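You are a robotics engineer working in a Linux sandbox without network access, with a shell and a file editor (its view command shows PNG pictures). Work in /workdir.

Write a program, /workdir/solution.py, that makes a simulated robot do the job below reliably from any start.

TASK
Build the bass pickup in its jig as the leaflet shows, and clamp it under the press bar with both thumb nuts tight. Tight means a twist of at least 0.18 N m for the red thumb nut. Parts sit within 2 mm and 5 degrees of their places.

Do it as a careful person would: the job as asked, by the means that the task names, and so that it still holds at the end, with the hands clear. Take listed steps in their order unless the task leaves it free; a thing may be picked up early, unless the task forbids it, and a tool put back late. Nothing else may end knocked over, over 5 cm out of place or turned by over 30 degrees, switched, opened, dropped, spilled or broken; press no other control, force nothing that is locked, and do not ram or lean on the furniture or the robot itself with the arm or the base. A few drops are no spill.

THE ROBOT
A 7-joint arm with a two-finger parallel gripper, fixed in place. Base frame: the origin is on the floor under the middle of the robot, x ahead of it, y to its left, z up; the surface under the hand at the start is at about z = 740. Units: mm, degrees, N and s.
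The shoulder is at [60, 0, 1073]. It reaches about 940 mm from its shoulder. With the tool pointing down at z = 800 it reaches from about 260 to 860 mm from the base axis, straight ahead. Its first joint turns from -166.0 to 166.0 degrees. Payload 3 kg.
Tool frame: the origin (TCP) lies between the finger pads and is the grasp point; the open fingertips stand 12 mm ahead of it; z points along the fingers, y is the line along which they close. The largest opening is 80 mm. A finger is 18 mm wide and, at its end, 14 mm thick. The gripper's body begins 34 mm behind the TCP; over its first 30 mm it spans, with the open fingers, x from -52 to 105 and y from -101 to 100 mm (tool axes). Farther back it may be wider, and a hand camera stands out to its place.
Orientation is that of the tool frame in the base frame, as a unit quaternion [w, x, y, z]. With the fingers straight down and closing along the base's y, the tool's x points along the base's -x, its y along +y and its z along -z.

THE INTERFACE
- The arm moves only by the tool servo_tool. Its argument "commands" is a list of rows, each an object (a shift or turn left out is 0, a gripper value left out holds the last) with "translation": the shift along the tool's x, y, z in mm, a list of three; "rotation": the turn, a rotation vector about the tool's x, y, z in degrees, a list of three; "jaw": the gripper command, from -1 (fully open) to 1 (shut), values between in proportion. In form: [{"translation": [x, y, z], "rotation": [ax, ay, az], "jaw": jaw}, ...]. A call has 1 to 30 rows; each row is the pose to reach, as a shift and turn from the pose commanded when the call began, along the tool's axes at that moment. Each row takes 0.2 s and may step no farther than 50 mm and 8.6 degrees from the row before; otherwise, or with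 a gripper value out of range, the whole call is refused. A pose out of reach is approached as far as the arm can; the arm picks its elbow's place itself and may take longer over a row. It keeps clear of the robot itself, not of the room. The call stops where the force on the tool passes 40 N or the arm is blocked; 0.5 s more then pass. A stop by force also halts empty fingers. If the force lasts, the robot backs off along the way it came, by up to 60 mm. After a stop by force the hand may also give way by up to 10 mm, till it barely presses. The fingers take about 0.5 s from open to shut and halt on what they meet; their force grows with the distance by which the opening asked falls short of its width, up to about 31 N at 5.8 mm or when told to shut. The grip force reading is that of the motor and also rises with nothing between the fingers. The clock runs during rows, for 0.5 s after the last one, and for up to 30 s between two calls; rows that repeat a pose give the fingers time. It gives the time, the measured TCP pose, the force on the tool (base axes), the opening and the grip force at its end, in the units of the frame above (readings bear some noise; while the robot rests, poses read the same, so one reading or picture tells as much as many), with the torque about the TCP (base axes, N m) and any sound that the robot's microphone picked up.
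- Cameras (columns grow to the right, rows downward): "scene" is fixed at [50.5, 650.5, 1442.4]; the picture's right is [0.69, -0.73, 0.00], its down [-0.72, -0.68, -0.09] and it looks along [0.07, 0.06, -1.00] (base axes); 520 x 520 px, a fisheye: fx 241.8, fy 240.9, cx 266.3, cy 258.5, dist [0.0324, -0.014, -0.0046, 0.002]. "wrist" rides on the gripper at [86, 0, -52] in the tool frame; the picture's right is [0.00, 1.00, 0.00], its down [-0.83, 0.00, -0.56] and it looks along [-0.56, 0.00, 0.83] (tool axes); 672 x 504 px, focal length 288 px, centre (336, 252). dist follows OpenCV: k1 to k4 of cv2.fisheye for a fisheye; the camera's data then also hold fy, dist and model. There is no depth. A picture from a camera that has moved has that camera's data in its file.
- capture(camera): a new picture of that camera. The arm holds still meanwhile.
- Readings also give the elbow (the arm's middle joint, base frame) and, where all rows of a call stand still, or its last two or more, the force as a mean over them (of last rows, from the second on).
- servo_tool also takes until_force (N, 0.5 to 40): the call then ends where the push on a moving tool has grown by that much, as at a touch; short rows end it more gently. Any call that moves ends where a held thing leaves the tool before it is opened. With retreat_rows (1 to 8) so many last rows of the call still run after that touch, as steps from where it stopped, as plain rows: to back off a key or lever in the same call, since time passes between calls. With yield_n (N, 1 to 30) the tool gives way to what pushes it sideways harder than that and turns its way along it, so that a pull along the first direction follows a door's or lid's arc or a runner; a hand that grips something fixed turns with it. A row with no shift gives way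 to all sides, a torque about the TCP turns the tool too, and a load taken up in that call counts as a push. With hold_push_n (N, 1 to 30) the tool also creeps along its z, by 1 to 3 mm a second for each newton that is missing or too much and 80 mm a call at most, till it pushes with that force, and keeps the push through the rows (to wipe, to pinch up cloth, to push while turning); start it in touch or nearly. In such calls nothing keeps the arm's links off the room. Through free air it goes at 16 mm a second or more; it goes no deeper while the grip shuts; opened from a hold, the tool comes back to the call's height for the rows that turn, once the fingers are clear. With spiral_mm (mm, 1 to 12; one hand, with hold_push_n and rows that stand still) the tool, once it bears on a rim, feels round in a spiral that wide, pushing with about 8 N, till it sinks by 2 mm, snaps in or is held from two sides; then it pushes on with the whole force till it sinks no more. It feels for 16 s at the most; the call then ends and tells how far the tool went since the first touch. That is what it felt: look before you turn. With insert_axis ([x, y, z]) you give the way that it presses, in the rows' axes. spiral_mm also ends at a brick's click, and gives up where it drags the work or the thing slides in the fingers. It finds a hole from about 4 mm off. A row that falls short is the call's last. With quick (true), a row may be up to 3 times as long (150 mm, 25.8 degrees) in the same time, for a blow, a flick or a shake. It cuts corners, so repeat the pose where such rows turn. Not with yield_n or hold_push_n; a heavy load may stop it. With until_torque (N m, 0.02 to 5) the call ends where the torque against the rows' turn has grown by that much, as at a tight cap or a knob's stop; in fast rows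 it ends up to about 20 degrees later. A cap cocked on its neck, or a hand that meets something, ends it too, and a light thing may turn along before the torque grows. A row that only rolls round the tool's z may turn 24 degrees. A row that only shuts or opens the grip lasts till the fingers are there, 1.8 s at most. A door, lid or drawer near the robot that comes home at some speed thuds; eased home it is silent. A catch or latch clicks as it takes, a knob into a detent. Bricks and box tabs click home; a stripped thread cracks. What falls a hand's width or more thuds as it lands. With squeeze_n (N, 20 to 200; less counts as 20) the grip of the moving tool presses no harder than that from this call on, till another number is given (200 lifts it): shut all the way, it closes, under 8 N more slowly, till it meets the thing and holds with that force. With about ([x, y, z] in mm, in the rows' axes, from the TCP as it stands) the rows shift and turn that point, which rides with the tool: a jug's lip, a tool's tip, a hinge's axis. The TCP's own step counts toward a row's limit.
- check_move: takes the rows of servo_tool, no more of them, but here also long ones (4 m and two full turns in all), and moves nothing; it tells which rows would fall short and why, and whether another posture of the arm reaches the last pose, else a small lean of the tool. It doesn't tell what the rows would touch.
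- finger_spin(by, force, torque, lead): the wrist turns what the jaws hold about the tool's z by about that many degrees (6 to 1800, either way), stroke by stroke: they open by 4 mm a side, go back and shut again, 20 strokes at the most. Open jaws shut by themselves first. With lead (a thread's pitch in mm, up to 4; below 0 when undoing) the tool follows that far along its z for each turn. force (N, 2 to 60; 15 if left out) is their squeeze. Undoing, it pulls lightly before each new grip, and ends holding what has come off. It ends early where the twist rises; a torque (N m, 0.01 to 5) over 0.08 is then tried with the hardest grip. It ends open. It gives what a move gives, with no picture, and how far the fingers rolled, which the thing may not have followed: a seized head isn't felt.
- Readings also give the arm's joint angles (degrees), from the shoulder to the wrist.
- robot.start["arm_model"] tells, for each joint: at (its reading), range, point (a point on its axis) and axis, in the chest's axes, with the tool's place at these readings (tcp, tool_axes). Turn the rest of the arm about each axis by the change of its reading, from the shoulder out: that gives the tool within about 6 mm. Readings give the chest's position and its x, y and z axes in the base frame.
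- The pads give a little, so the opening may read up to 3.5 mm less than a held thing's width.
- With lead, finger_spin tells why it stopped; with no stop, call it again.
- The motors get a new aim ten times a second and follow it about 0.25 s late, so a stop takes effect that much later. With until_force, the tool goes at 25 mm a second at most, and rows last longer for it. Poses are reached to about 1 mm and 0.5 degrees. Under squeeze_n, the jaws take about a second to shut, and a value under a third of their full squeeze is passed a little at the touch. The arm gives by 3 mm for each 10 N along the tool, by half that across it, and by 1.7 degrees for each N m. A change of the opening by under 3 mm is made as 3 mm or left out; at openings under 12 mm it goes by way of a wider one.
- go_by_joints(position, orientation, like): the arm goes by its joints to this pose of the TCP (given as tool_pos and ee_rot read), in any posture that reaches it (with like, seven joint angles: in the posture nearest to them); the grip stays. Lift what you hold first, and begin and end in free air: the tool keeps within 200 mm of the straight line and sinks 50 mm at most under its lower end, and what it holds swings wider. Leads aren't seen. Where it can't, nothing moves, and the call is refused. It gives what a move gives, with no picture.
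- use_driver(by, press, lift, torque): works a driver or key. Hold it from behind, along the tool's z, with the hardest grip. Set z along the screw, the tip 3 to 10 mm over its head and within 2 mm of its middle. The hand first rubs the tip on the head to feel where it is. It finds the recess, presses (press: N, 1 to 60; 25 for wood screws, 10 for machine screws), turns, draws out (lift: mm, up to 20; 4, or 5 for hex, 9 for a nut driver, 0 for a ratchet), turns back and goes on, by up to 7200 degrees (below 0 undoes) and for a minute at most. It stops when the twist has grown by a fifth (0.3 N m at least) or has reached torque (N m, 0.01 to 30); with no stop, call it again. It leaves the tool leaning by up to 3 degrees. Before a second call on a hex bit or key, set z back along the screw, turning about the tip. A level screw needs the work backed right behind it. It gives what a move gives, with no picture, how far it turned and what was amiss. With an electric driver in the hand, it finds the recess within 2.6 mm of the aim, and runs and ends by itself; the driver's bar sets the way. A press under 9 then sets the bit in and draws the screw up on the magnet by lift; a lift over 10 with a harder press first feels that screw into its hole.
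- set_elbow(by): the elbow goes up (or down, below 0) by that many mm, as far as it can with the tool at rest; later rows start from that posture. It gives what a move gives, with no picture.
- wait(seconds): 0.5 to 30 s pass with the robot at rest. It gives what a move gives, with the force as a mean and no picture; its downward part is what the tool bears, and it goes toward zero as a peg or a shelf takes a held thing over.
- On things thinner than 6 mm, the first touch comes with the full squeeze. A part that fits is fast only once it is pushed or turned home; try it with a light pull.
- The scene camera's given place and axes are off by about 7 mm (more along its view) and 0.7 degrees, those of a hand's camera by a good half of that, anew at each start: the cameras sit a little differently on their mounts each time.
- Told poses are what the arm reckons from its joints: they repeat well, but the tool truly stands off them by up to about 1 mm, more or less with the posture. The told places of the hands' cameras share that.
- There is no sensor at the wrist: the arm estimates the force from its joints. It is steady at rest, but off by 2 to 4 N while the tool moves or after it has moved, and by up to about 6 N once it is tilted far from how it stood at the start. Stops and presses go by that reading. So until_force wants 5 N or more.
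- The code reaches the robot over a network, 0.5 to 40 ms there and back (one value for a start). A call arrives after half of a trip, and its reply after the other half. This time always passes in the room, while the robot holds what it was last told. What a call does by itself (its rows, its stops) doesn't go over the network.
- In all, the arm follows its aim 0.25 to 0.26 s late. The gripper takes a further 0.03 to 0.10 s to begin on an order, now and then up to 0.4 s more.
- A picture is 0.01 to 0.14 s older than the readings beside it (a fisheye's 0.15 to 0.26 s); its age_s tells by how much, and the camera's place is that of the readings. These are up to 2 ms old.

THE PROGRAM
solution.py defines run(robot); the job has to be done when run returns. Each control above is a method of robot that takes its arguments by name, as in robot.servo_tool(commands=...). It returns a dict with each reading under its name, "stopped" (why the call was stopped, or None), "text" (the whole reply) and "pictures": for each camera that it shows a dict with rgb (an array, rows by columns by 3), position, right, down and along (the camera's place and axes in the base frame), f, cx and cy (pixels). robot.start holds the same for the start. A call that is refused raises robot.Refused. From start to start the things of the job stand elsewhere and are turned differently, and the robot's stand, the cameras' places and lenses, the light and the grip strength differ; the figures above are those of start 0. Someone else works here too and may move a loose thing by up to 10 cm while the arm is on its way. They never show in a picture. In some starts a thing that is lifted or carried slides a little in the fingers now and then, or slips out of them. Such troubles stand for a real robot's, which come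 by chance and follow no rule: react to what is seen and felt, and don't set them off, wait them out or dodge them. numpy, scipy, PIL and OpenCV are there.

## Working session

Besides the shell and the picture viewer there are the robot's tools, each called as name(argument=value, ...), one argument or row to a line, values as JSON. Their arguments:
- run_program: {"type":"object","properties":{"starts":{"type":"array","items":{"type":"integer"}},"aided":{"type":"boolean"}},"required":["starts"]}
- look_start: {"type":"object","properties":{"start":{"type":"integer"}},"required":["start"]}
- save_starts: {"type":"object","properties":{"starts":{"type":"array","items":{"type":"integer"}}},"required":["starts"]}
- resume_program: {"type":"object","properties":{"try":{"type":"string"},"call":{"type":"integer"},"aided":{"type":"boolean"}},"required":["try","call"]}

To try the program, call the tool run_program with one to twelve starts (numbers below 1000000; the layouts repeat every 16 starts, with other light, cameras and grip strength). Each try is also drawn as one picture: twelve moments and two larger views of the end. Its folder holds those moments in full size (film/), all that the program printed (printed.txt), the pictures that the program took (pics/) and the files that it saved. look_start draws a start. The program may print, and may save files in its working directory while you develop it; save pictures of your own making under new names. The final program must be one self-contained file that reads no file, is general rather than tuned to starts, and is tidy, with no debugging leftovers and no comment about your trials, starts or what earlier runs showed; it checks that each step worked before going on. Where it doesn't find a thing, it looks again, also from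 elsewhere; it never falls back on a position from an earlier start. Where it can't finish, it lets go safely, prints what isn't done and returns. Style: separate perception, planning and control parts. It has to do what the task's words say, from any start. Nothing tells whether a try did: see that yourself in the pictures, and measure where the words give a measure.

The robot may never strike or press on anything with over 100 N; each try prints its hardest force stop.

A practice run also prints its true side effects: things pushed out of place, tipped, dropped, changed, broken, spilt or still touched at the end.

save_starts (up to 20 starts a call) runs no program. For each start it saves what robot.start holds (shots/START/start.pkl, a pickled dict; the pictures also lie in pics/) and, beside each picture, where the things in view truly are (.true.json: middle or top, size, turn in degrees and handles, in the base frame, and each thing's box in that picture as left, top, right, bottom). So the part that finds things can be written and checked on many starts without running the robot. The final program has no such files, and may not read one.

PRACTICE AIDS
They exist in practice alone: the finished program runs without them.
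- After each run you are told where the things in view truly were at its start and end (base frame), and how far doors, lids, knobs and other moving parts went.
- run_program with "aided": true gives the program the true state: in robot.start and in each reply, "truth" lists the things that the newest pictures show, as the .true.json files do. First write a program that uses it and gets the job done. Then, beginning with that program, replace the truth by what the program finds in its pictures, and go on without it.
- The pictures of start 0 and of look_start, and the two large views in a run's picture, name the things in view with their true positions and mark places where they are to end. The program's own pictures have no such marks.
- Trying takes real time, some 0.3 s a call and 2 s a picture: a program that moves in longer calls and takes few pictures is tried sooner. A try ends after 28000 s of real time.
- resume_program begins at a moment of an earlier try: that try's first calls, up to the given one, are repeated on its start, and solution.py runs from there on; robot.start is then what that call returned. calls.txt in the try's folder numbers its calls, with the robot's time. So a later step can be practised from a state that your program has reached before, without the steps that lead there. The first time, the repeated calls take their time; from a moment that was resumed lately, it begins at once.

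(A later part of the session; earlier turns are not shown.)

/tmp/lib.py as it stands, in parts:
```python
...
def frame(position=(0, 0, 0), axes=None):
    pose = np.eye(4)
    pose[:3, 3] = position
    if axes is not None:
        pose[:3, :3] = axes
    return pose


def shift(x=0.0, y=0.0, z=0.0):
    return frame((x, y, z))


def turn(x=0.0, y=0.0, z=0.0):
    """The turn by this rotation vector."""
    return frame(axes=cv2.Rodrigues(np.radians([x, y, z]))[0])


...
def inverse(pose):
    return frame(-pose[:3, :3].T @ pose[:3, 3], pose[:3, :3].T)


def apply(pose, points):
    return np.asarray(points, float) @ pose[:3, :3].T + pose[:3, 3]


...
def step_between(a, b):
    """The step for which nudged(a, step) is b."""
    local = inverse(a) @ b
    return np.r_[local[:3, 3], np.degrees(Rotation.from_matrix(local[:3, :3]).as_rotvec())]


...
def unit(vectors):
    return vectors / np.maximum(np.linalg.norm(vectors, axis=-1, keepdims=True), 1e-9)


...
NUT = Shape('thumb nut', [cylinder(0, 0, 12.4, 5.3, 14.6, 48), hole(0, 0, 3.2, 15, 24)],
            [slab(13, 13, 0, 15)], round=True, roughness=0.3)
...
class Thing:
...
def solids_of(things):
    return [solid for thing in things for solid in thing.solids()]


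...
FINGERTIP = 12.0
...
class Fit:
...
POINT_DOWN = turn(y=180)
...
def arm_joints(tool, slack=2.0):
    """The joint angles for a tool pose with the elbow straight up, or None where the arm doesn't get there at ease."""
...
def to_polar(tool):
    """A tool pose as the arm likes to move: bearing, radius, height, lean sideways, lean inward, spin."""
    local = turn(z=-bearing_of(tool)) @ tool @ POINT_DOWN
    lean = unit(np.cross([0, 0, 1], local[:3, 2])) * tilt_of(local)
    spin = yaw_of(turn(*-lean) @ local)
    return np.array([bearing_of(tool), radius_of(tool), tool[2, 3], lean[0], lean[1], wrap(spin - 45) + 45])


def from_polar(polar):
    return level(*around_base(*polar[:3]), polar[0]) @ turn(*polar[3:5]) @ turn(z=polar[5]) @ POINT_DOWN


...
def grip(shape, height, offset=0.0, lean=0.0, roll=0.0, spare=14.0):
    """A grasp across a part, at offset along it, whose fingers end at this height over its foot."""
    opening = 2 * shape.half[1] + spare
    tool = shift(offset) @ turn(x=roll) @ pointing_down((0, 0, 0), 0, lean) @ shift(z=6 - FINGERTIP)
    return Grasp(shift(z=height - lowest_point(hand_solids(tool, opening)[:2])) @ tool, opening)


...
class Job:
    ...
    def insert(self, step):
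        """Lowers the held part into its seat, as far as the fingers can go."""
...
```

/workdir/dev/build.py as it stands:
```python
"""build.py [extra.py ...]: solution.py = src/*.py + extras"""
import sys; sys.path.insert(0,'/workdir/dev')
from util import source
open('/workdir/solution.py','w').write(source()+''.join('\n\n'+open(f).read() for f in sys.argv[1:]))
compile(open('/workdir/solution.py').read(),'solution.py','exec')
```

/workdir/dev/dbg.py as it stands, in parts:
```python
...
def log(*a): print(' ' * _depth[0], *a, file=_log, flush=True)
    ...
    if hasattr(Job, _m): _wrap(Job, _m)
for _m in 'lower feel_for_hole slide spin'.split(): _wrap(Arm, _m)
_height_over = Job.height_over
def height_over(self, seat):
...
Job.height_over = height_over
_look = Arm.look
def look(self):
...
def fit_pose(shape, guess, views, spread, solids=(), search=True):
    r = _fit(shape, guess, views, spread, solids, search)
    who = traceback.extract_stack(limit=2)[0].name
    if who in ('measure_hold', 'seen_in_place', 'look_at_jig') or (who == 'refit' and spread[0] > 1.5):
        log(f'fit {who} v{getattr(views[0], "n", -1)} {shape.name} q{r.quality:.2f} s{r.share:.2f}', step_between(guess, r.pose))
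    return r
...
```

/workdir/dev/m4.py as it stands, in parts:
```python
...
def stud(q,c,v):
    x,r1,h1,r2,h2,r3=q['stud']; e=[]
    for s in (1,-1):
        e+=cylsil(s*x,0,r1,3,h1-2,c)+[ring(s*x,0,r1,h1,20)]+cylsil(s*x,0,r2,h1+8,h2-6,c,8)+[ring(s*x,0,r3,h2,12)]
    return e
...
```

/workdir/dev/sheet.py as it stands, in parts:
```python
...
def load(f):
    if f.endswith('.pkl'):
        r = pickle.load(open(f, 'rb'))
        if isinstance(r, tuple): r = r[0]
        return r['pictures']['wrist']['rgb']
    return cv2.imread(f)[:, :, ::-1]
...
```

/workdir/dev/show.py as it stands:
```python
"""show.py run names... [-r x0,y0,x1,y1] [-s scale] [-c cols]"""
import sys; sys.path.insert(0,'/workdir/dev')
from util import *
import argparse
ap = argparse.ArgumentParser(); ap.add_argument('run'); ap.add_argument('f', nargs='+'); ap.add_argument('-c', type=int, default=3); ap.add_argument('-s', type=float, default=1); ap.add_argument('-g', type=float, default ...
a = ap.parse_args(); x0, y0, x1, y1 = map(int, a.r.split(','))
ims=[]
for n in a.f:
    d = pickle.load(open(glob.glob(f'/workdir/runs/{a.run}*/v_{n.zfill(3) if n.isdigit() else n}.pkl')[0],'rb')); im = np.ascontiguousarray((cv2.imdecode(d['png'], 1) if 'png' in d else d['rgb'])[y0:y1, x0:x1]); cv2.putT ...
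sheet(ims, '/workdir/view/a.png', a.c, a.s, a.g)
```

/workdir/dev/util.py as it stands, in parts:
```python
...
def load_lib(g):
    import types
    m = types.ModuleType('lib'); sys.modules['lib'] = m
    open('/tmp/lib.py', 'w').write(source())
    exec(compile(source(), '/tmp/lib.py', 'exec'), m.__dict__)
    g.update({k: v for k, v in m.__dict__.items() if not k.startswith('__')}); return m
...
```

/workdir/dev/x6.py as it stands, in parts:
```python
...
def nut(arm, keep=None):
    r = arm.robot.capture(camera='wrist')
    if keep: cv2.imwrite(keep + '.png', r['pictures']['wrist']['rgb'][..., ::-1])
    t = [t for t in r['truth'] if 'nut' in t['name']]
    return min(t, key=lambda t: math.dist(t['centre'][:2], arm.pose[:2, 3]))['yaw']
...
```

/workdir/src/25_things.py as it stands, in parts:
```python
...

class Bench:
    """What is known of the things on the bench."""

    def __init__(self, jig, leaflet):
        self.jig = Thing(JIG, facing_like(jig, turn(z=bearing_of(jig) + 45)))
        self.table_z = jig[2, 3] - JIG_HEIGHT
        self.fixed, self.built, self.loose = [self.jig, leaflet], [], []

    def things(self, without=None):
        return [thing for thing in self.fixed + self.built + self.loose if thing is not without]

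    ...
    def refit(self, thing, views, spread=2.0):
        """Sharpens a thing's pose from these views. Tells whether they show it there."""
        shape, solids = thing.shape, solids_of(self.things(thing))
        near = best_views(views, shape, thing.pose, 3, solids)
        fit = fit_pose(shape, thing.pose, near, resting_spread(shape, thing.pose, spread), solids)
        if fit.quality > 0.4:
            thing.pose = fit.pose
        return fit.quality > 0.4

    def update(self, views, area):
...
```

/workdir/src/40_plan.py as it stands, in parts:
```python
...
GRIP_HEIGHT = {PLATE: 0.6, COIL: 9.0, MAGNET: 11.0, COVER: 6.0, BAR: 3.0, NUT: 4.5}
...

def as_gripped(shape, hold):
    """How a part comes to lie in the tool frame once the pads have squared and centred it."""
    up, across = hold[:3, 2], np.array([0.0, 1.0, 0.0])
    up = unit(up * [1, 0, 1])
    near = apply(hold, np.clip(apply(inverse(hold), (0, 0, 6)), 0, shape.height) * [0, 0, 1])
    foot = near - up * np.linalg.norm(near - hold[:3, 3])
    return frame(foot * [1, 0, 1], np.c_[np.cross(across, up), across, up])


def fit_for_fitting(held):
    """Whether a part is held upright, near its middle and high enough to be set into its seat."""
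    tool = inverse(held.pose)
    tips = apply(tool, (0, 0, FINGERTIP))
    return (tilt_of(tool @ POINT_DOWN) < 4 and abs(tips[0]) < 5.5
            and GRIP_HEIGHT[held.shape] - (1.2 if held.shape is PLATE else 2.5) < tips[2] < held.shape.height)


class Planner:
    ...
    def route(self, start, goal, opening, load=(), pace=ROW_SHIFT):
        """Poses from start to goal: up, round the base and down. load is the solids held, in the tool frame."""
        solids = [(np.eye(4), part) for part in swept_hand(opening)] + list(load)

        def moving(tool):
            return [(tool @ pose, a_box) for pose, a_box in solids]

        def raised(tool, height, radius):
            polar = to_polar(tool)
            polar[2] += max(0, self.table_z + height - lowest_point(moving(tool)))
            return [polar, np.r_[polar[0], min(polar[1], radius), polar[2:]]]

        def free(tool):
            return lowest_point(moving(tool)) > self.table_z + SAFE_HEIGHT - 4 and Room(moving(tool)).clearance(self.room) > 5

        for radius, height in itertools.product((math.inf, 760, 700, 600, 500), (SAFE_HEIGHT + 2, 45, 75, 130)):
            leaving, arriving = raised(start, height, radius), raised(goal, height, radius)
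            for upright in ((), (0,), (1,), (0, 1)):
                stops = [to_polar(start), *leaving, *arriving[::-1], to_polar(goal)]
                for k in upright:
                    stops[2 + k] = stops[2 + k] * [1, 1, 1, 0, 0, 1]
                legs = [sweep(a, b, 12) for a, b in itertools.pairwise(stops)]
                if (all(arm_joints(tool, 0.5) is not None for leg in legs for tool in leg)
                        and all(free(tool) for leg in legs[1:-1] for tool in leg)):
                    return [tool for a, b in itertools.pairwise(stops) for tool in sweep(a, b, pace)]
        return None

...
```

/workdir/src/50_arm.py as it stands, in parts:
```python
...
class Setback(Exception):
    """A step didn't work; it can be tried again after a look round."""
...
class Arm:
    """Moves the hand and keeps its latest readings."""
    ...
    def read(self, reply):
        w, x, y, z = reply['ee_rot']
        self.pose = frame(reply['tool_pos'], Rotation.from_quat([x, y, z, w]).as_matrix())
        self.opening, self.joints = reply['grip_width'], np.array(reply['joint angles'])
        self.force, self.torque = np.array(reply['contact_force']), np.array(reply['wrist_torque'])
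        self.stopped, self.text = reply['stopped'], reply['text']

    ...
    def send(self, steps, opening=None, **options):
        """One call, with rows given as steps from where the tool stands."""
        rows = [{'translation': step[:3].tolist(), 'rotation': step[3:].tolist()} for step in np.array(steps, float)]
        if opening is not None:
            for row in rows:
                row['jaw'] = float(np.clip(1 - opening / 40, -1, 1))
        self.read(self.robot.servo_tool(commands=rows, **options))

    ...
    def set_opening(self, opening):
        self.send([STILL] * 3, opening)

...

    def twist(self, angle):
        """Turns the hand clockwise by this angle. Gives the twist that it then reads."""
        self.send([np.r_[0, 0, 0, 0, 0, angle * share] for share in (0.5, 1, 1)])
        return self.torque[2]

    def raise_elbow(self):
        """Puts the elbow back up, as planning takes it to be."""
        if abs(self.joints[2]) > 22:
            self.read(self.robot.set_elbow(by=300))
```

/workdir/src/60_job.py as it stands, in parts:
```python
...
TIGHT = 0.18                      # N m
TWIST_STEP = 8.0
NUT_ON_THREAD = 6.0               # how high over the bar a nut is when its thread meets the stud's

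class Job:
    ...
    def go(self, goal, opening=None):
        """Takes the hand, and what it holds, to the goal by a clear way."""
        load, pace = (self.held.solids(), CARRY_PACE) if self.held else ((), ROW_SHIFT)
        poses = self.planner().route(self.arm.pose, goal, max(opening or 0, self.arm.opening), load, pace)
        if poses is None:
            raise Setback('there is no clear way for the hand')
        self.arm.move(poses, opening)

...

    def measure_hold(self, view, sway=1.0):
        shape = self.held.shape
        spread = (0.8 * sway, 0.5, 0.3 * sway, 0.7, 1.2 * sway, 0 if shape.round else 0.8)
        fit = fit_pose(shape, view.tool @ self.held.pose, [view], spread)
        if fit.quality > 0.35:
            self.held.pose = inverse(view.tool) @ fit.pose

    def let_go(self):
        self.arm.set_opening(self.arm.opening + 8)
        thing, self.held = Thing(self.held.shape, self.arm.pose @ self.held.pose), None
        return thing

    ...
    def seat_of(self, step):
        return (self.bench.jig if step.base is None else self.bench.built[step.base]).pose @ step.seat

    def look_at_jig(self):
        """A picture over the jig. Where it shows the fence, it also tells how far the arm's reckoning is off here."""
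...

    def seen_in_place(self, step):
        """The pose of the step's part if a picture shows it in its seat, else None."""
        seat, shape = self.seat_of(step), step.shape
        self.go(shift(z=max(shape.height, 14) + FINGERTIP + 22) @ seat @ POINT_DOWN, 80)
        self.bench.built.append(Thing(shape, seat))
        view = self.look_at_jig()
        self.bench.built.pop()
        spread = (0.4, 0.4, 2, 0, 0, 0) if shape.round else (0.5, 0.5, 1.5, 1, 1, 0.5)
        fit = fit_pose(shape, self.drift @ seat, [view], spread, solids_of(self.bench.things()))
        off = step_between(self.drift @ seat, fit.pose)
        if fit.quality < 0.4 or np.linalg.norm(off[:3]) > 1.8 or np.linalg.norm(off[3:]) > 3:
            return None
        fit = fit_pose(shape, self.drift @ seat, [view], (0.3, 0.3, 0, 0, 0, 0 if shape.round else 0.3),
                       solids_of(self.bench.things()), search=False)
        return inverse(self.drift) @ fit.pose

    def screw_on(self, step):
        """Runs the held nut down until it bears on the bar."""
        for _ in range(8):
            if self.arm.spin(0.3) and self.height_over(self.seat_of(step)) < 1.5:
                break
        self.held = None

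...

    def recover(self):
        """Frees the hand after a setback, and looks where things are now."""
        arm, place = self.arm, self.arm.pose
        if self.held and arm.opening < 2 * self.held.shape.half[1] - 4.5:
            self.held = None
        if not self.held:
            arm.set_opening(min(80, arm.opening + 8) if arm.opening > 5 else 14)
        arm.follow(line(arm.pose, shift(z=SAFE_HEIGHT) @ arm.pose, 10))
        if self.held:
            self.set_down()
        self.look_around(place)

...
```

resume_program(
  try="013_start17",
  call=311,
  aided=true,
)

```text
start 17: the program ran to its end; ended at 1176 s after 538 calls; force stops 0; side effects: none; picture: runs/014_start17/film.png
truly, at the start (base frame, mm): brass baseplate middle [714.0, 432.0, 746.0], turned 144.0 degrees; wound coil middle [458.0, 174.0, 747.0], turned -67.0 degrees; wound coil middle [720.0, 230.0, 747.0], turned 94.0 degrees; rod magnet middle [435.0, 77.0, 749.0], turned -83.0 degrees; rod magnet middle [633.0, -180.0, 749.0], turned -119.0 degrees; rod magnet middle [586.0, -137.0, 749.0], turned -7.0 degrees; rod magnet middle [696.0, -257.0, 749.0], turned 19.0 degrees; rod magnet middle [697.0, -87.0, 749.0], turned 35.0 degrees; rod magnet middle [743.0, -68.0, 749.0], turned 117.0 degrees; rod magnet middle [436.0, -197.0, 749.0], turned -33.0 degrees; pickup cover shell middle [572.0, 530.0, 748.0], turned -131.0 degrees; press bar middle [852.0, -151.0, 746.0], turned -160.0 degrees; red thumb nut middle [494.0, -9.0, 747.0], turned -170.0 degrees; red thumb nut middle [554.0, 188.0, 747.0], turned -84.0 degrees; magnet holder middle [610.0, -25.0, 748.0], turned -90.0 degrees
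truly, at the end (base frame, mm): brass baseplate middle [645.0, 200.0, 762.0], turned 90.0 degrees; pickup cover shell middle [646.0, 200.0, 767.0], turned -90.0 degrees; press bar middle [645.0, 200.0, 784.0], turned -90.0 degrees; red thumb nut middle [645.0, 132.0, 798.0], turned -177.0 degrees; red thumb nut middle [645.0, 268.0, 798.0], turned -16.0 degrees; magnet holder middle [610.0, -25.0, 748.0], turned -90.0 degrees; plate rest middle [585.0, 400.0, 745.0], turned -90.0 degrees; pickup leaflet middle [928.0, 252.0, 873.0], turned -89.0 degrees
-90/-9/-139 -87/-18/-143 -83/-8/-147 -80/-13/-150 -76/-17/-154 -73/3/-157 -69/0/-161 -66/6/-164 -62/7/-167 -59/27/-170 -55/15/-171 -52/5/-171 -48/1/-171 -45/-2/-171 -41/4/-171 -38/5/-171 -34/4/-171 -31/7/-172 -28/5/-174 -24/-8/-174 -20/-17/-175 -17/-4/-175 -13/-2/-175 -10/-18/-175 -6/4/-175 -3/6/-175 0/19/-175 4/7/-176 8/2/-176 11/9/-176 15/-8/-176 18/-17/-176 22/-4/-176
undo1 -64/-33/-169 -77/-1/-154 -90/-23/-139 -103/-9/-124 -116/-4/-109 -130/-13/-94
idle1 -157/-10/0 -154/-6/0 -150/-6/0 -146/-26/0 -143/-20/0 -140/-13/0 -136/-14/0 -132/-19/0
do1 h1.5 -129/-3/-97 -126/-16/-100 -122/-7/-104 -119/-13/-108 -115/-5/-112 -111/-10/-115 -107/-16/-120 -104/-13/-123 -100/-11/-127 -97/-16/-131 -94/-27/-135 -90/-28/-139 -86/-33/-143 -83/-18/-147 -80/1/-151 -76/2/-154 -73/5/-158 -69/3/-161 -66/-2/-165 -62/4/-168 -59/5/-171 -56/20/-174 -52/12/-174 -48/7/-174 -45/-1/-174 -41/-10/-175 -38/-8/-175 -34/-9/-175 -31/1/-175 -28/15/-175 -24/11/-175 -20/14/-176 -17/9/-176 -13/3/-176 -10/-9/-176 -6/-12/-176 -3/10/-176 0/34/-176 4/17/-177 8/0/-177 11/-5/-177 14/20/-177 18/-13/-177 22/-4/-177
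undo2 -64/-38/-170 -78/-20/-155 -91/6/-140 -104/-9/-125 -117/7/-110 -130/-29/-95
idle2 -158/-21/0 -154/-13/0 -151/-16/0 -147/-16/0 -143/-8/0 -140/-12/0 -137/-11/0 -133/-21/0
do2 h7.0 -129/-26/-99 -126/-24/-103 -122/-12/-106 -119/-18/-110 -115/-4/-114 -112/6/-118 -108/0/-123 -105/-9/-126 -101/-5/-130 -98/-16/-134 -94/-5/-138 -91/-4/-142 -87/-18/-145 -84/-7/-148 -80/-4/-151 -77/-9/-155 -73/4/-158 -70/-2/-161 -66/8/-164 -63/3/-167 -59/25/-170 -56/39/-172 -52/10/-173 -48/7/-173 -45/3/-173 -41/-2/-173 -38/2/-173 -34/-10/-173 -31/-2/-174 -28/7/-174 -24/20/-174 -21/6/-174 -17/12/-175 -14/1/-175 -10/-3/-175 -7/-9/-175 -3/10/-175 0/15/-175 4/8/-175 7/-3/-176 11/4/-176 14/2/-176 18/-24/-176 21/0/-176
undo3 -64/-21/-169 -77/-5/-155 -90/-18/-139 -104/-5/-124 -116/-22/-109 -130/-10/-94
idle3 -157/-13/0 -153/-15/0 -150/-33/0 -146/-21/0 -143/-24/0 -139/-4/0 -136/-9/0 -132/5/0
do3 h4.5 -129/-14/-97 -125/-4/-101 -122/-12/-105 -118/-19/-108 -114/-24/-113 -111/-32/-116 -107/-18/-120 -104/-24/-124 -100/-9/-128 -97/-19/-132 -94/-20/-135 -90/-14/-139 -86/-19/-143 -83/-20/-147 -80/-16/-151 -76/-9/-154 -73/10/-158 -69/15/-161 -66/23/-164 -62/34/-167 -59/26/-170 -55/16/-173 -52/9/-174 -48/4/-174 -45/4/-174 -41/13/-174 -37/8/-174 -34/-13/-174 -31/15/-174 -28/33/-175 -24/21/-175 -20/6/-175 -17/-4/-175 -13/-2/-175 -10/2/-175 -6/-6/-175 -3/10/-176 0/37/-176 4/22/-176 7/38/-177 11/17/-177 15/-8/-177 18/-6/-177 22/-6/-177
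```

```bash
cd /workdir && head -c 900 runs/014_start17/printed.txt; python3 - <<'EOF'
import pickle, numpy as np
d = pickle.load(open('/workdir/runs/014_start17/data.pkl','rb'))
base = np.concatenate([d[k][:,1] for k in d if k.startswith('idle')]); print('\nbase %.3f sd %.3f'%(base.mean(), base.std()))
A = np.vstack([d[k][:22] for k in d if k.startswith('do')])
for lo in range(-95,-175,-5):
    m = (A[:,2]<=lo)&(A[:,2]>lo-5)
    if m.any(): print(lo-2, m.sum(), '%.2f'%(A[m,1].mean()-base.mean()))
S = np.array([d[k][21:,1] for k in d if k.startswith('do')])-base.mean(); print((S.mean(0)*100).round())
import cv2
a=cv2.imread('/workdir/runs/014_start17/top.png')[170:400,200:470]; b=cv2.imread('/workdir/runs/014_start17/grip.png')[170:400,200:470]
cv2.imwrite('/workdir/view/a.png',cv2.resize(np.hstack([a,b]),None,fx=2,fy=2,interpolation=cv2.INTER_CUBIC))
EOF
```

```text
after finger_spin -170.0
idle -158/-8/0 -154/-7/0 -151/-4/0 -147/-1/0 -143/-7/0 -140/-28/0 -136/-11/0 -133/-12/0 -129/-12/0 -126/-10/0 -122/-16/0 -118/-11/0 -115/-10/0 -112/-13/0 -108/-1/0 -104/-15/0
first -99/-8/-170 -94/-8/-170 -88/0/-170 -84/23/-172 -79/-9/-173 -73/0/-173 -68/10/-173 -62/-11/-173 -58/1/-174 -52/-2/-174 -47/-9/-174 -42/9/-174 -36/-28/-174 -31/-9/-174 -26/2/-175 -21/-16/-175 -16/-8/-175 -10/-6/-175 -5/6/-175 0/8/-176 5/19/-176 11/1/-176 16/-2/-176 21/9/-176
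undo0 -63/-13/-169 -77/-16/-154 -90/-15/-139 -103/-8/-124 -116/-4/-109 -130/1/-94
idle0 -157/-6/0 -154/0/0 -150/0/0 -147/-5/0 -144/-10/0 -140/-7/0 -136/-16/0 -133/-21/0
do0 h4.5 -129/-22/-97 -125/-23/-101 -122/-11/-104 -118/-20/-109 -115/-25/-112 -111/-16/-116 -108/-15/-120 -104/-17/-124 -100/-10/-128 -97/-9/-131 -94/-8/-135 -90/-9/-139 -87/-18/-143 -83/-8/-147 -80/-13/-150 -76/-17/-154 -73/3/-157 -69/0/-161 -66/6/-1
base -0.120 sd 0.076
-97 4 -0.04
-102 6 -0.02
-107 5 -0.03
-112 5 -0.03
-117 4 -0.01
-122 7 -0.03
-127 4 0.02
-132 5 -0.01
-137 7 -0.04
-142 4 -0.06
-147 5 -0.02
-152 7 0.04
-157 5 0.15
-162 7 0.20
-167 5 0.21
-172 8 0.34
[35. 21. 17. 13. 13. 14.  5. 17. 27. 23. 14. 15. 12.  5.  6. 21. 38. 26.
 21. 18. 14. -3.  9.]
```

View /workdir/view/a.png

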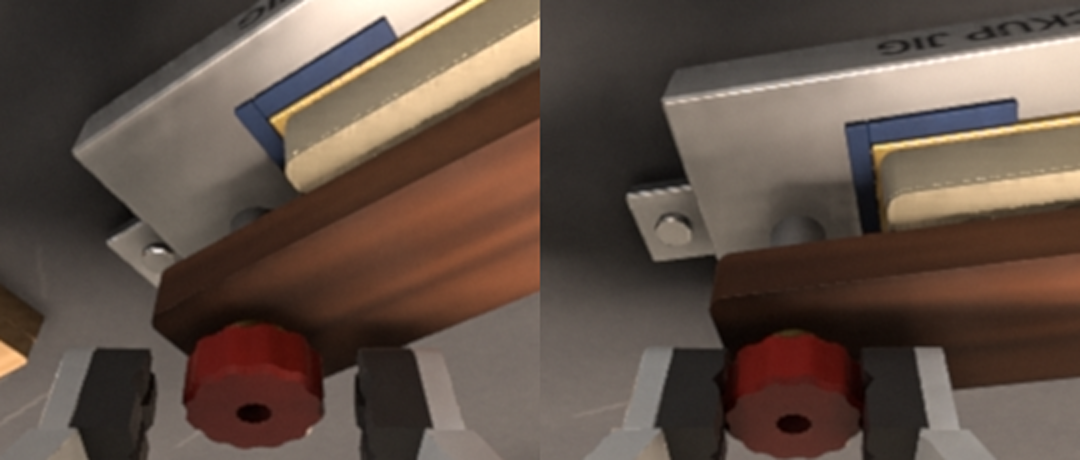

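```bash
cd /workdir && ls runs/013_start18/film | tail -5; python3 - <<'EOF'
import sys; sys.path.insert(0,'dev')
from util import *; m=load_lib(globals()); import json
np.set_printoptions(precision=1,suppress=True)
f=sorted(glob.glob('runs/013_start18/film/*wrist*.json'))
print(f[-1:])
if f:
    d=json.load(open(f[-1])); print(d)
EOF
grep -n "spin(0.3)" -A1 runs/013_start18/log.txt | tail -9 | cut -c1-200; tail -22 runs/013_start18/log.txt | cut -c1-150;  python3 dev/show.py 013_start18 66 67 73 74 -r 250,230,420,400 -s 2 -c 4
```

```text
07_508s.png
08_783s.png
09_1017s.png
10_1250s.png
11_1430s.png
[]
--
459:   spin(0.3) #415
460-       * t1305 [646.  130.6 809.1] F [-0.5  0.3  1.4] o 39.6 ['fingers rolled: 232.0', 'strokes: 4', 'stopped: the twist at the wrist rose to the torque asked for']
--
463:   spin(0.3) #416
464-       * t1330 [645.5 131.1 809.2] F [-1.5 -1.9  0.4] o 38.4 ['fingers rolled: 64.0', 'strokes: 3', 'stopped: the twist at the wrist rose to the torque asked for']
--
467:   spin(0.3) #417
468-       * t1400 [645.4 130.5 809.4] F [-0.9 -0.3  0.6] o 38.9 ['fingers rolled: 901.0', 'strokes: 8']
   !! Setback('there is no clear way for the hand')
  recover() #428
   look_around([644.9 130.7 944.2]) #430
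    update [] new: [] gone: []
  seen_in_place(thumb nut) #430
   !! Setback('there is no clear way for the hand')
  recover() #430
   look_around([645.3 130.5 971.6]) #432
    update [] new: [] gone: []
  seen_in_place(thumb nut) #432
   !! Setback('there is no clear way for the hand')
  recover() #432
   look_around([645.6 130.5 997.9]) #434
    update [] new: [] gone: []
  seen_in_place(thumb nut) #434
   !! Setback('there is no clear way for the hand')
  recover() #434
   look_around([ 645.3  130.  1025.7]) #436
    update [] new: [] gone: []
  seen_in_place(thumb nut) #436
   !! Setback('there is no clear way for the hand')
  !! Stuck('the thumb nut could not be fitted')
```

View /workdir/view/a.png

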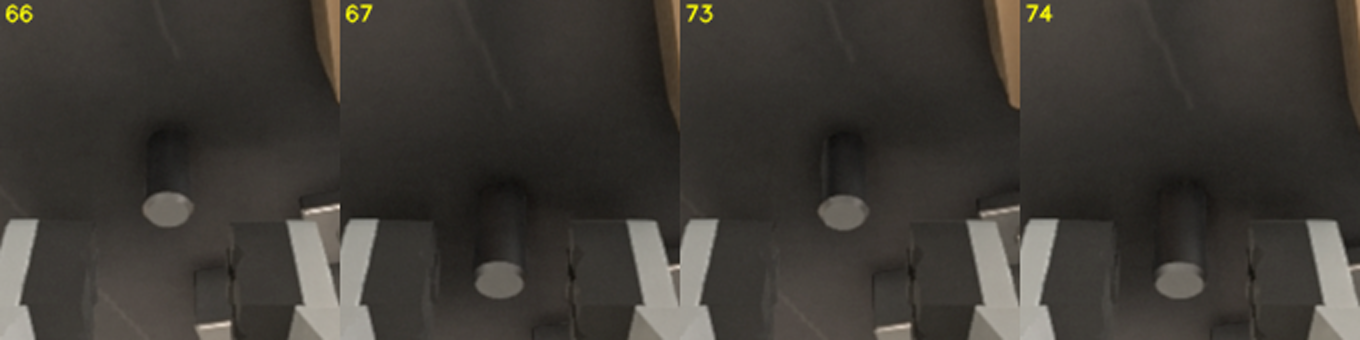

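View /workdir/runs/013_start18/film.png

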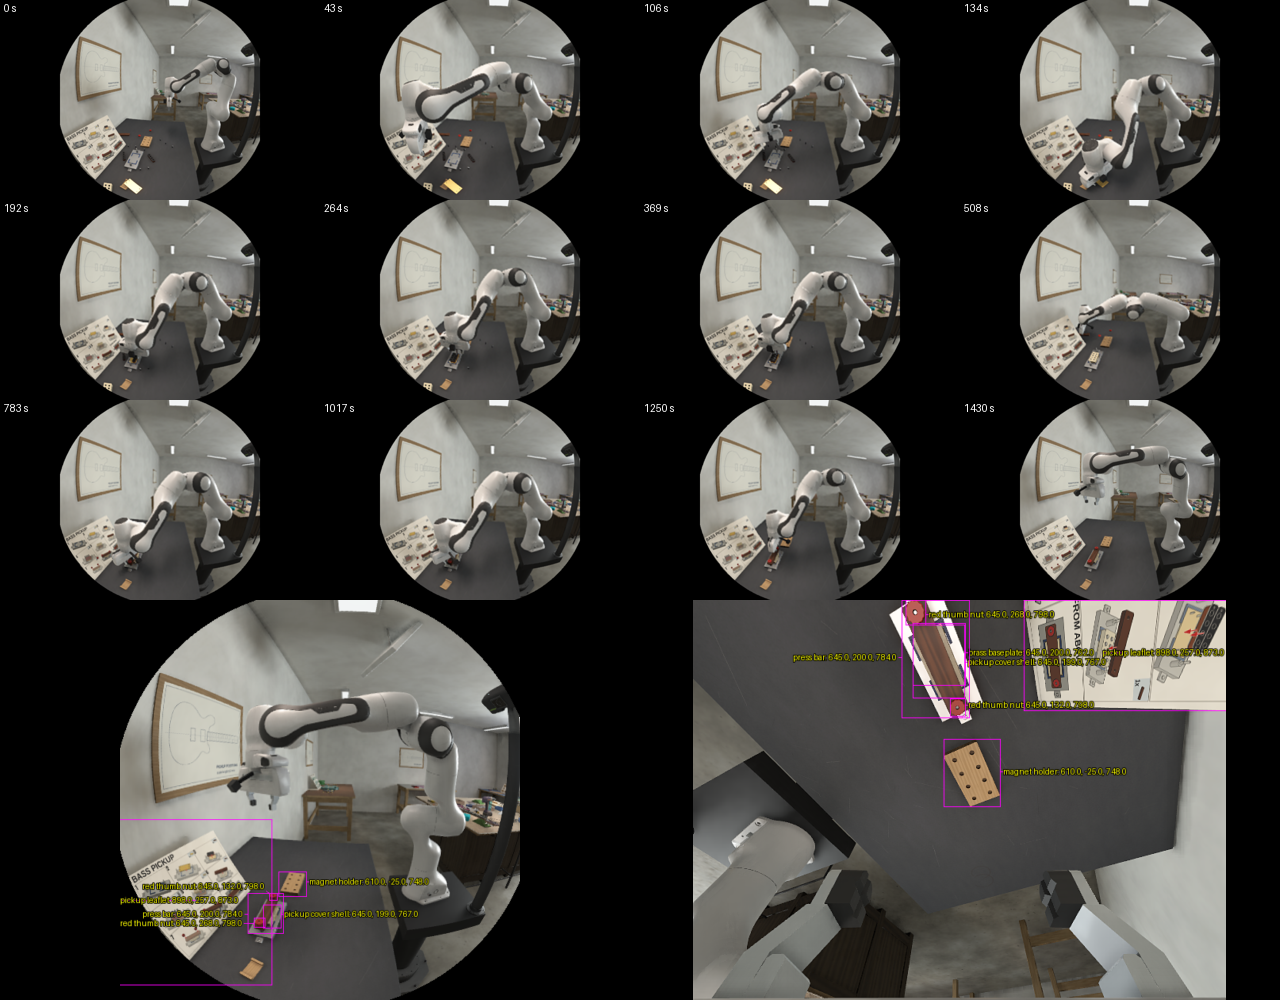

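```bash
cd /workdir && cat > dev/ed.py <<'EOF'
def sub(path, old, new):
    path = '/workdir/' + path; s = open(path).read(); assert s.count(old) == 1, (path, old, s.count(old)); open(path, 'w').write(s.replace(old, new))
def between(path, first, until, new):
    path = '/workdir/' + path; s = open(path).read(); assert s.count(first) == 1, (first, s.count(first)); a = s.index(first); b = s.index(until, a + 1) if until else len(s); open(path, 'w').write(s[:a] + new + s[b:])
EOF
python3 - <<'EOF'
import sys; sys.path.insert(0,'dev')
from ed import *
sub('src/40_plan.py', """                if (all(arm_joints(tool, 0.5) is not None for leg in legs for tool in leg)
                        and all(free(tool) for leg in legs[1:-1] for tool in leg)):
""", """                at_ease = [arm_joints(tool, 0.5) is not None for tool in itertools.chain([start], *legs)]
                if at_ease == sorted(at_ease) and at_ease[-1] and all(free(tool) for leg in legs[1:-1] for tool in leg):
""")
between('src/40_plan.py', 'def as_gripped', 'def fit_for_fitting', '''def as_gripped(shape, hold):
    """How a part comes to lie in the tool frame once the pads have centred it and turned it square to them."""
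    up = hold[:3, 2]
    along = unit(np.cross([0, 1, 0], up))
    between_pads = apply(hold, np.clip(apply(inverse(hold), (0, 0, 6)), 0, shape.height) * [0, 0, 1])
    return frame(hold[:3, 3] - between_pads * [0, 1, 0], np.c_[along, np.cross(up, along), up])


''')
sub('src/25_things.py', """        if fit.quality > 0.4:
            thing.pose = fit.pose
        return fit.quality > 0.4
""", """        if fit.quality > 0.3:
            thing.pose = fit.pose
        return fit.quality > 0.3
""")
sub('src/25_things.py', "class Bench:", '''def fit_hold(held, view, sway):
    """How a part lies in the tool frame, or None if the view doesn't show it. It may have slid or swivelled."""
    shape, spin = held.shape, 0 if held.shape.round else 0.8
    near = fit_pose(shape, view.tool @ held.pose, [view], (0.8 * sway, 0.4, 0.3 * sway, 0.7 * sway, 1.2 * sway, spin))
    fits = [fit_pose(shape, view.tool @ shift(z=6) @ turn(y=angle) @ shift(z=-6) @ held.pose, [view], (2.5, 0.5, 2.5, 2, 3, spin))
            for angle in (0, 8, -8, 16, -16, 26, -26) if near.quality < 0.65]
    best = max([near] + fits, key=lambda fit: fit.quality + 0.15 * (fit is near))
    return inverse(view.tool) @ best.pose if best.quality > 0.3 else None


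class Bench:''')
between('src/60_job.py', '    def measure_hold', '    def let_go', '''    def measure_hold(self, view, sway=1.0):
        hold = fit_hold(self.held, view, sway)
        if hold is None:
            raise Setback(f'the {self.held.shape.name} is not seen in the fingers')
        self.held.pose = hold

''')
between('src/60_job.py', '    def screw_on', '    def recover', '''    def straddle(self, nut, spin):
        """Puts the open fingers round a nut that sits on its stud."""
        grasp = grip(NUT, GRIP_HEIGHT[NUT])
        tool = from_polar(np.r_[to_polar(self.drift @ nut @ grasp.tool)[:3], 0, 0, spin])
        self.go(shift(z=NUT.height) @ tool, grasp.opening)
        if self.arm.lower(NUT.height, 2.0) > 2.5:
            raise Setback('the fingers met something beside the thumb nut')

    def screw_on(self, step):
        """Runs the held nut down until it bears on the bar."""
        seat, self.held = self.seat_of(step), None
        for _ in range(4):
            for _ in range(3):
                if self.arm.spin(TIGHT + 0.07):
                    break
            fit = self.look_at_seat(step, 4.0)
            height = step_between(seat, fit.pose)[2]
            log('nut height', round(height, 1))
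            if fit.quality < 0.4 or height < 1:
                return
            self.straddle(seat @ shift(z=height), 90)

    def tighten(self, nut):
        """Turns a nut with the hardest grip, a lobe at a time, until its twist is surely over what counts as tight.

        Once the pads slip, the twist peaks at each lobe. Single readings are coarse, so lobes are averaged.
        """
        arm, idle = self.arm, []
        for _ in range(5):
            self.straddle(nut.pose, 185)
            idle += arm.twists(NUT_LOBE) + arm.twists(NUT_LOBE)
            arm.set_opening(0)
            lobes, surely = [], 0.0
            while surely < TIGHT and to_polar(arm.pose)[5] > -70:
                lobes.append(arm.twists(NUT_LOBE))
                twist = np.mean(lobes, axis=0).max() - np.mean(idle)
                surely = twist - TWIST_NOISE / math.sqrt(len(lobes))
            log('twist', round(twist, 2), len(lobes), np.round((np.mean(lobes, axis=0) - np.mean(idle)) * 100), re.findall('gripper_force.*', arm.text))
            arm.set_opening(arm.opening + 14)
            if surely >= TIGHT:
                break
        return twist

''')
between('src/60_job.py', '    def seen_in_place', '    def straddle', '''    def look_at_seat(self, step, proud):
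        """Fits the step's part to a picture of its seat, over which it may stand proud by about that much."""
        seat, shape = self.seat_of(step), step.shape
        self.go(shift(z=max(shape.height, 14) + FINGERTIP + 22) @ seat @ POINT_DOWN, 80)
        self.bench.built.append(Thing(shape, seat))
        view = self.look_at_jig()
        self.bench.built.pop()
        spread = (0.4, 0.4, proud, 0, 0, 0) if shape.round else (0.5, 0.5, proud, 1, 1, 0.5)
        solids = solids_of(self.bench.things())
        fit = fit_pose(shape, self.drift @ seat, [view], spread, solids)
        if abs(step_between(self.drift @ seat, fit.pose)[2]) < 1.5 and shape is not NUT and fit.quality > 0.4:
            flat = fit_pose(shape, self.drift @ seat, [view], (0.3, 0.3, 0, 0, 0, 0 if shape.round else 0.3), solids, search=False)
            fit = flat if flat.quality > fit.quality - 0.1 else fit
        return Fit(inverse(self.drift) @ fit.pose, fit.quality)

    def seen_in_place(self, step):
        """The pose of the step's part if a picture shows it in its seat, else None."""
        fit = self.look_at_seat(step, 2.0)
        off = step_between(self.seat_of(step), fit.pose)
        return fit.pose if fit.quality > 0.4 and np.linalg.norm(off[:3]) < 1.8 and np.linalg.norm(off[3:]) < 3 else None

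''')
sub('src/60_job.py', "TWIST_STEP = 8.0\n", "TWIST_NOISE = 0.2                 # N m that the highest of a few readings may be too high\nNUT_LOBE = 30.0                   # degrees from one lobe of a nut to the next\n")
between('src/50_arm.py', '    def twist', '    def raise_elbow', '''    def twists(self, angle):
        """Turns the hand clockwise by this angle in six steps. Gives the twist that it reads after each."""
        readings = []
        for _ in range(6):
            self.send([np.r_[0, 0, 0, 0, 0, angle / 6]] * 2)
            readings.append(self.torque[2])
        return readings

''')
between('dev/dbg.py', '_height_over = Job', '_look = Arm.look', '''_settle = Arm.settle
def settle(self, goal, *a, **k):
    before = self.pose; _settle(self, goal, *a, **k)
    if traceback.extract_stack(limit=2)[0].name == 'line_up': log('lined', step_between(goal, before)[[0, 1, 5]], step_between(goal, self.pose)[[0, 1, 3, 4, 5]]); self.lined = goal
Arm.settle = settle
_lower = Arm.lower
def lower(self, *a, **k):
    r = _lower(self, *a, **k)
    if traceback.extract_stack(limit=2)[0].name == 'insert': log('aside', step_between(self.lined, self.pose)[[0, 1, 3, 4, 5]])
    return r
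Arm.lower = lower
''')
sub('dev/dbg.py', "if who in ('measure_hold', 'seen_in_place', 'look_at_jig') or", "if who in ('look_at_seat', 'look_at_jig') or (who == 'fit_hold' and (spread[1] < 0.45 or r.quality > 0.6)) or")
sub('dev/dbg.py', "'lower feel_for_hole", "'lower feel_for_hole")
EOF
grep -h "measure_hold" runs/013*/log.txt | awk '{n=$4; if($4=="press"||$4=="thumb"){q=$6}else{q=$5}; print n, q}' | sort | awk '{a[$1]=a[$1]" "substr($2,3)} END{for(k in a) print k, a[k]}'; python3 dev/build.py dev/dbg.py
```

```text
press  .54 .62 .83 .85 .85 .87 .87 .89 .91
magnet  .38 .47 .47 .49 .49 .51 .53 .53 .54 .56 .57 .58 .58 .59 .59 .59 .61 .62 .62 .63 .65 .65 .65 .66 .66 .67 .67 .67 .68 .68 .69 .69 .69 .69 .70 .70 .70 .70 .70 .70 .70 .71 .71 .71 .72 .72 .72 .72 .73 .73 .73 .74 .74 .75 .76 .76 .77 .77 .78 .78 .78 .78 .78 .78 .79 .81 .82
thumb  .74 .74 .74 .76 .76 .77 .78 .78 .78 .79 .79 .80 .80 .80 .81 .81 .81 .81
cover  .15 .16 .16 .20 .21 .22 .22 .22 .23 .82 .86 .88 .98
coil  .65 .72 .81 .81 .83 .84 .85 .85 .86 .86 .86 .86 .87 .87 .87 .88 .88 .89 .89
baseplate  .69 .69 .75 .78 .79 .80 .80 .81 .82
```

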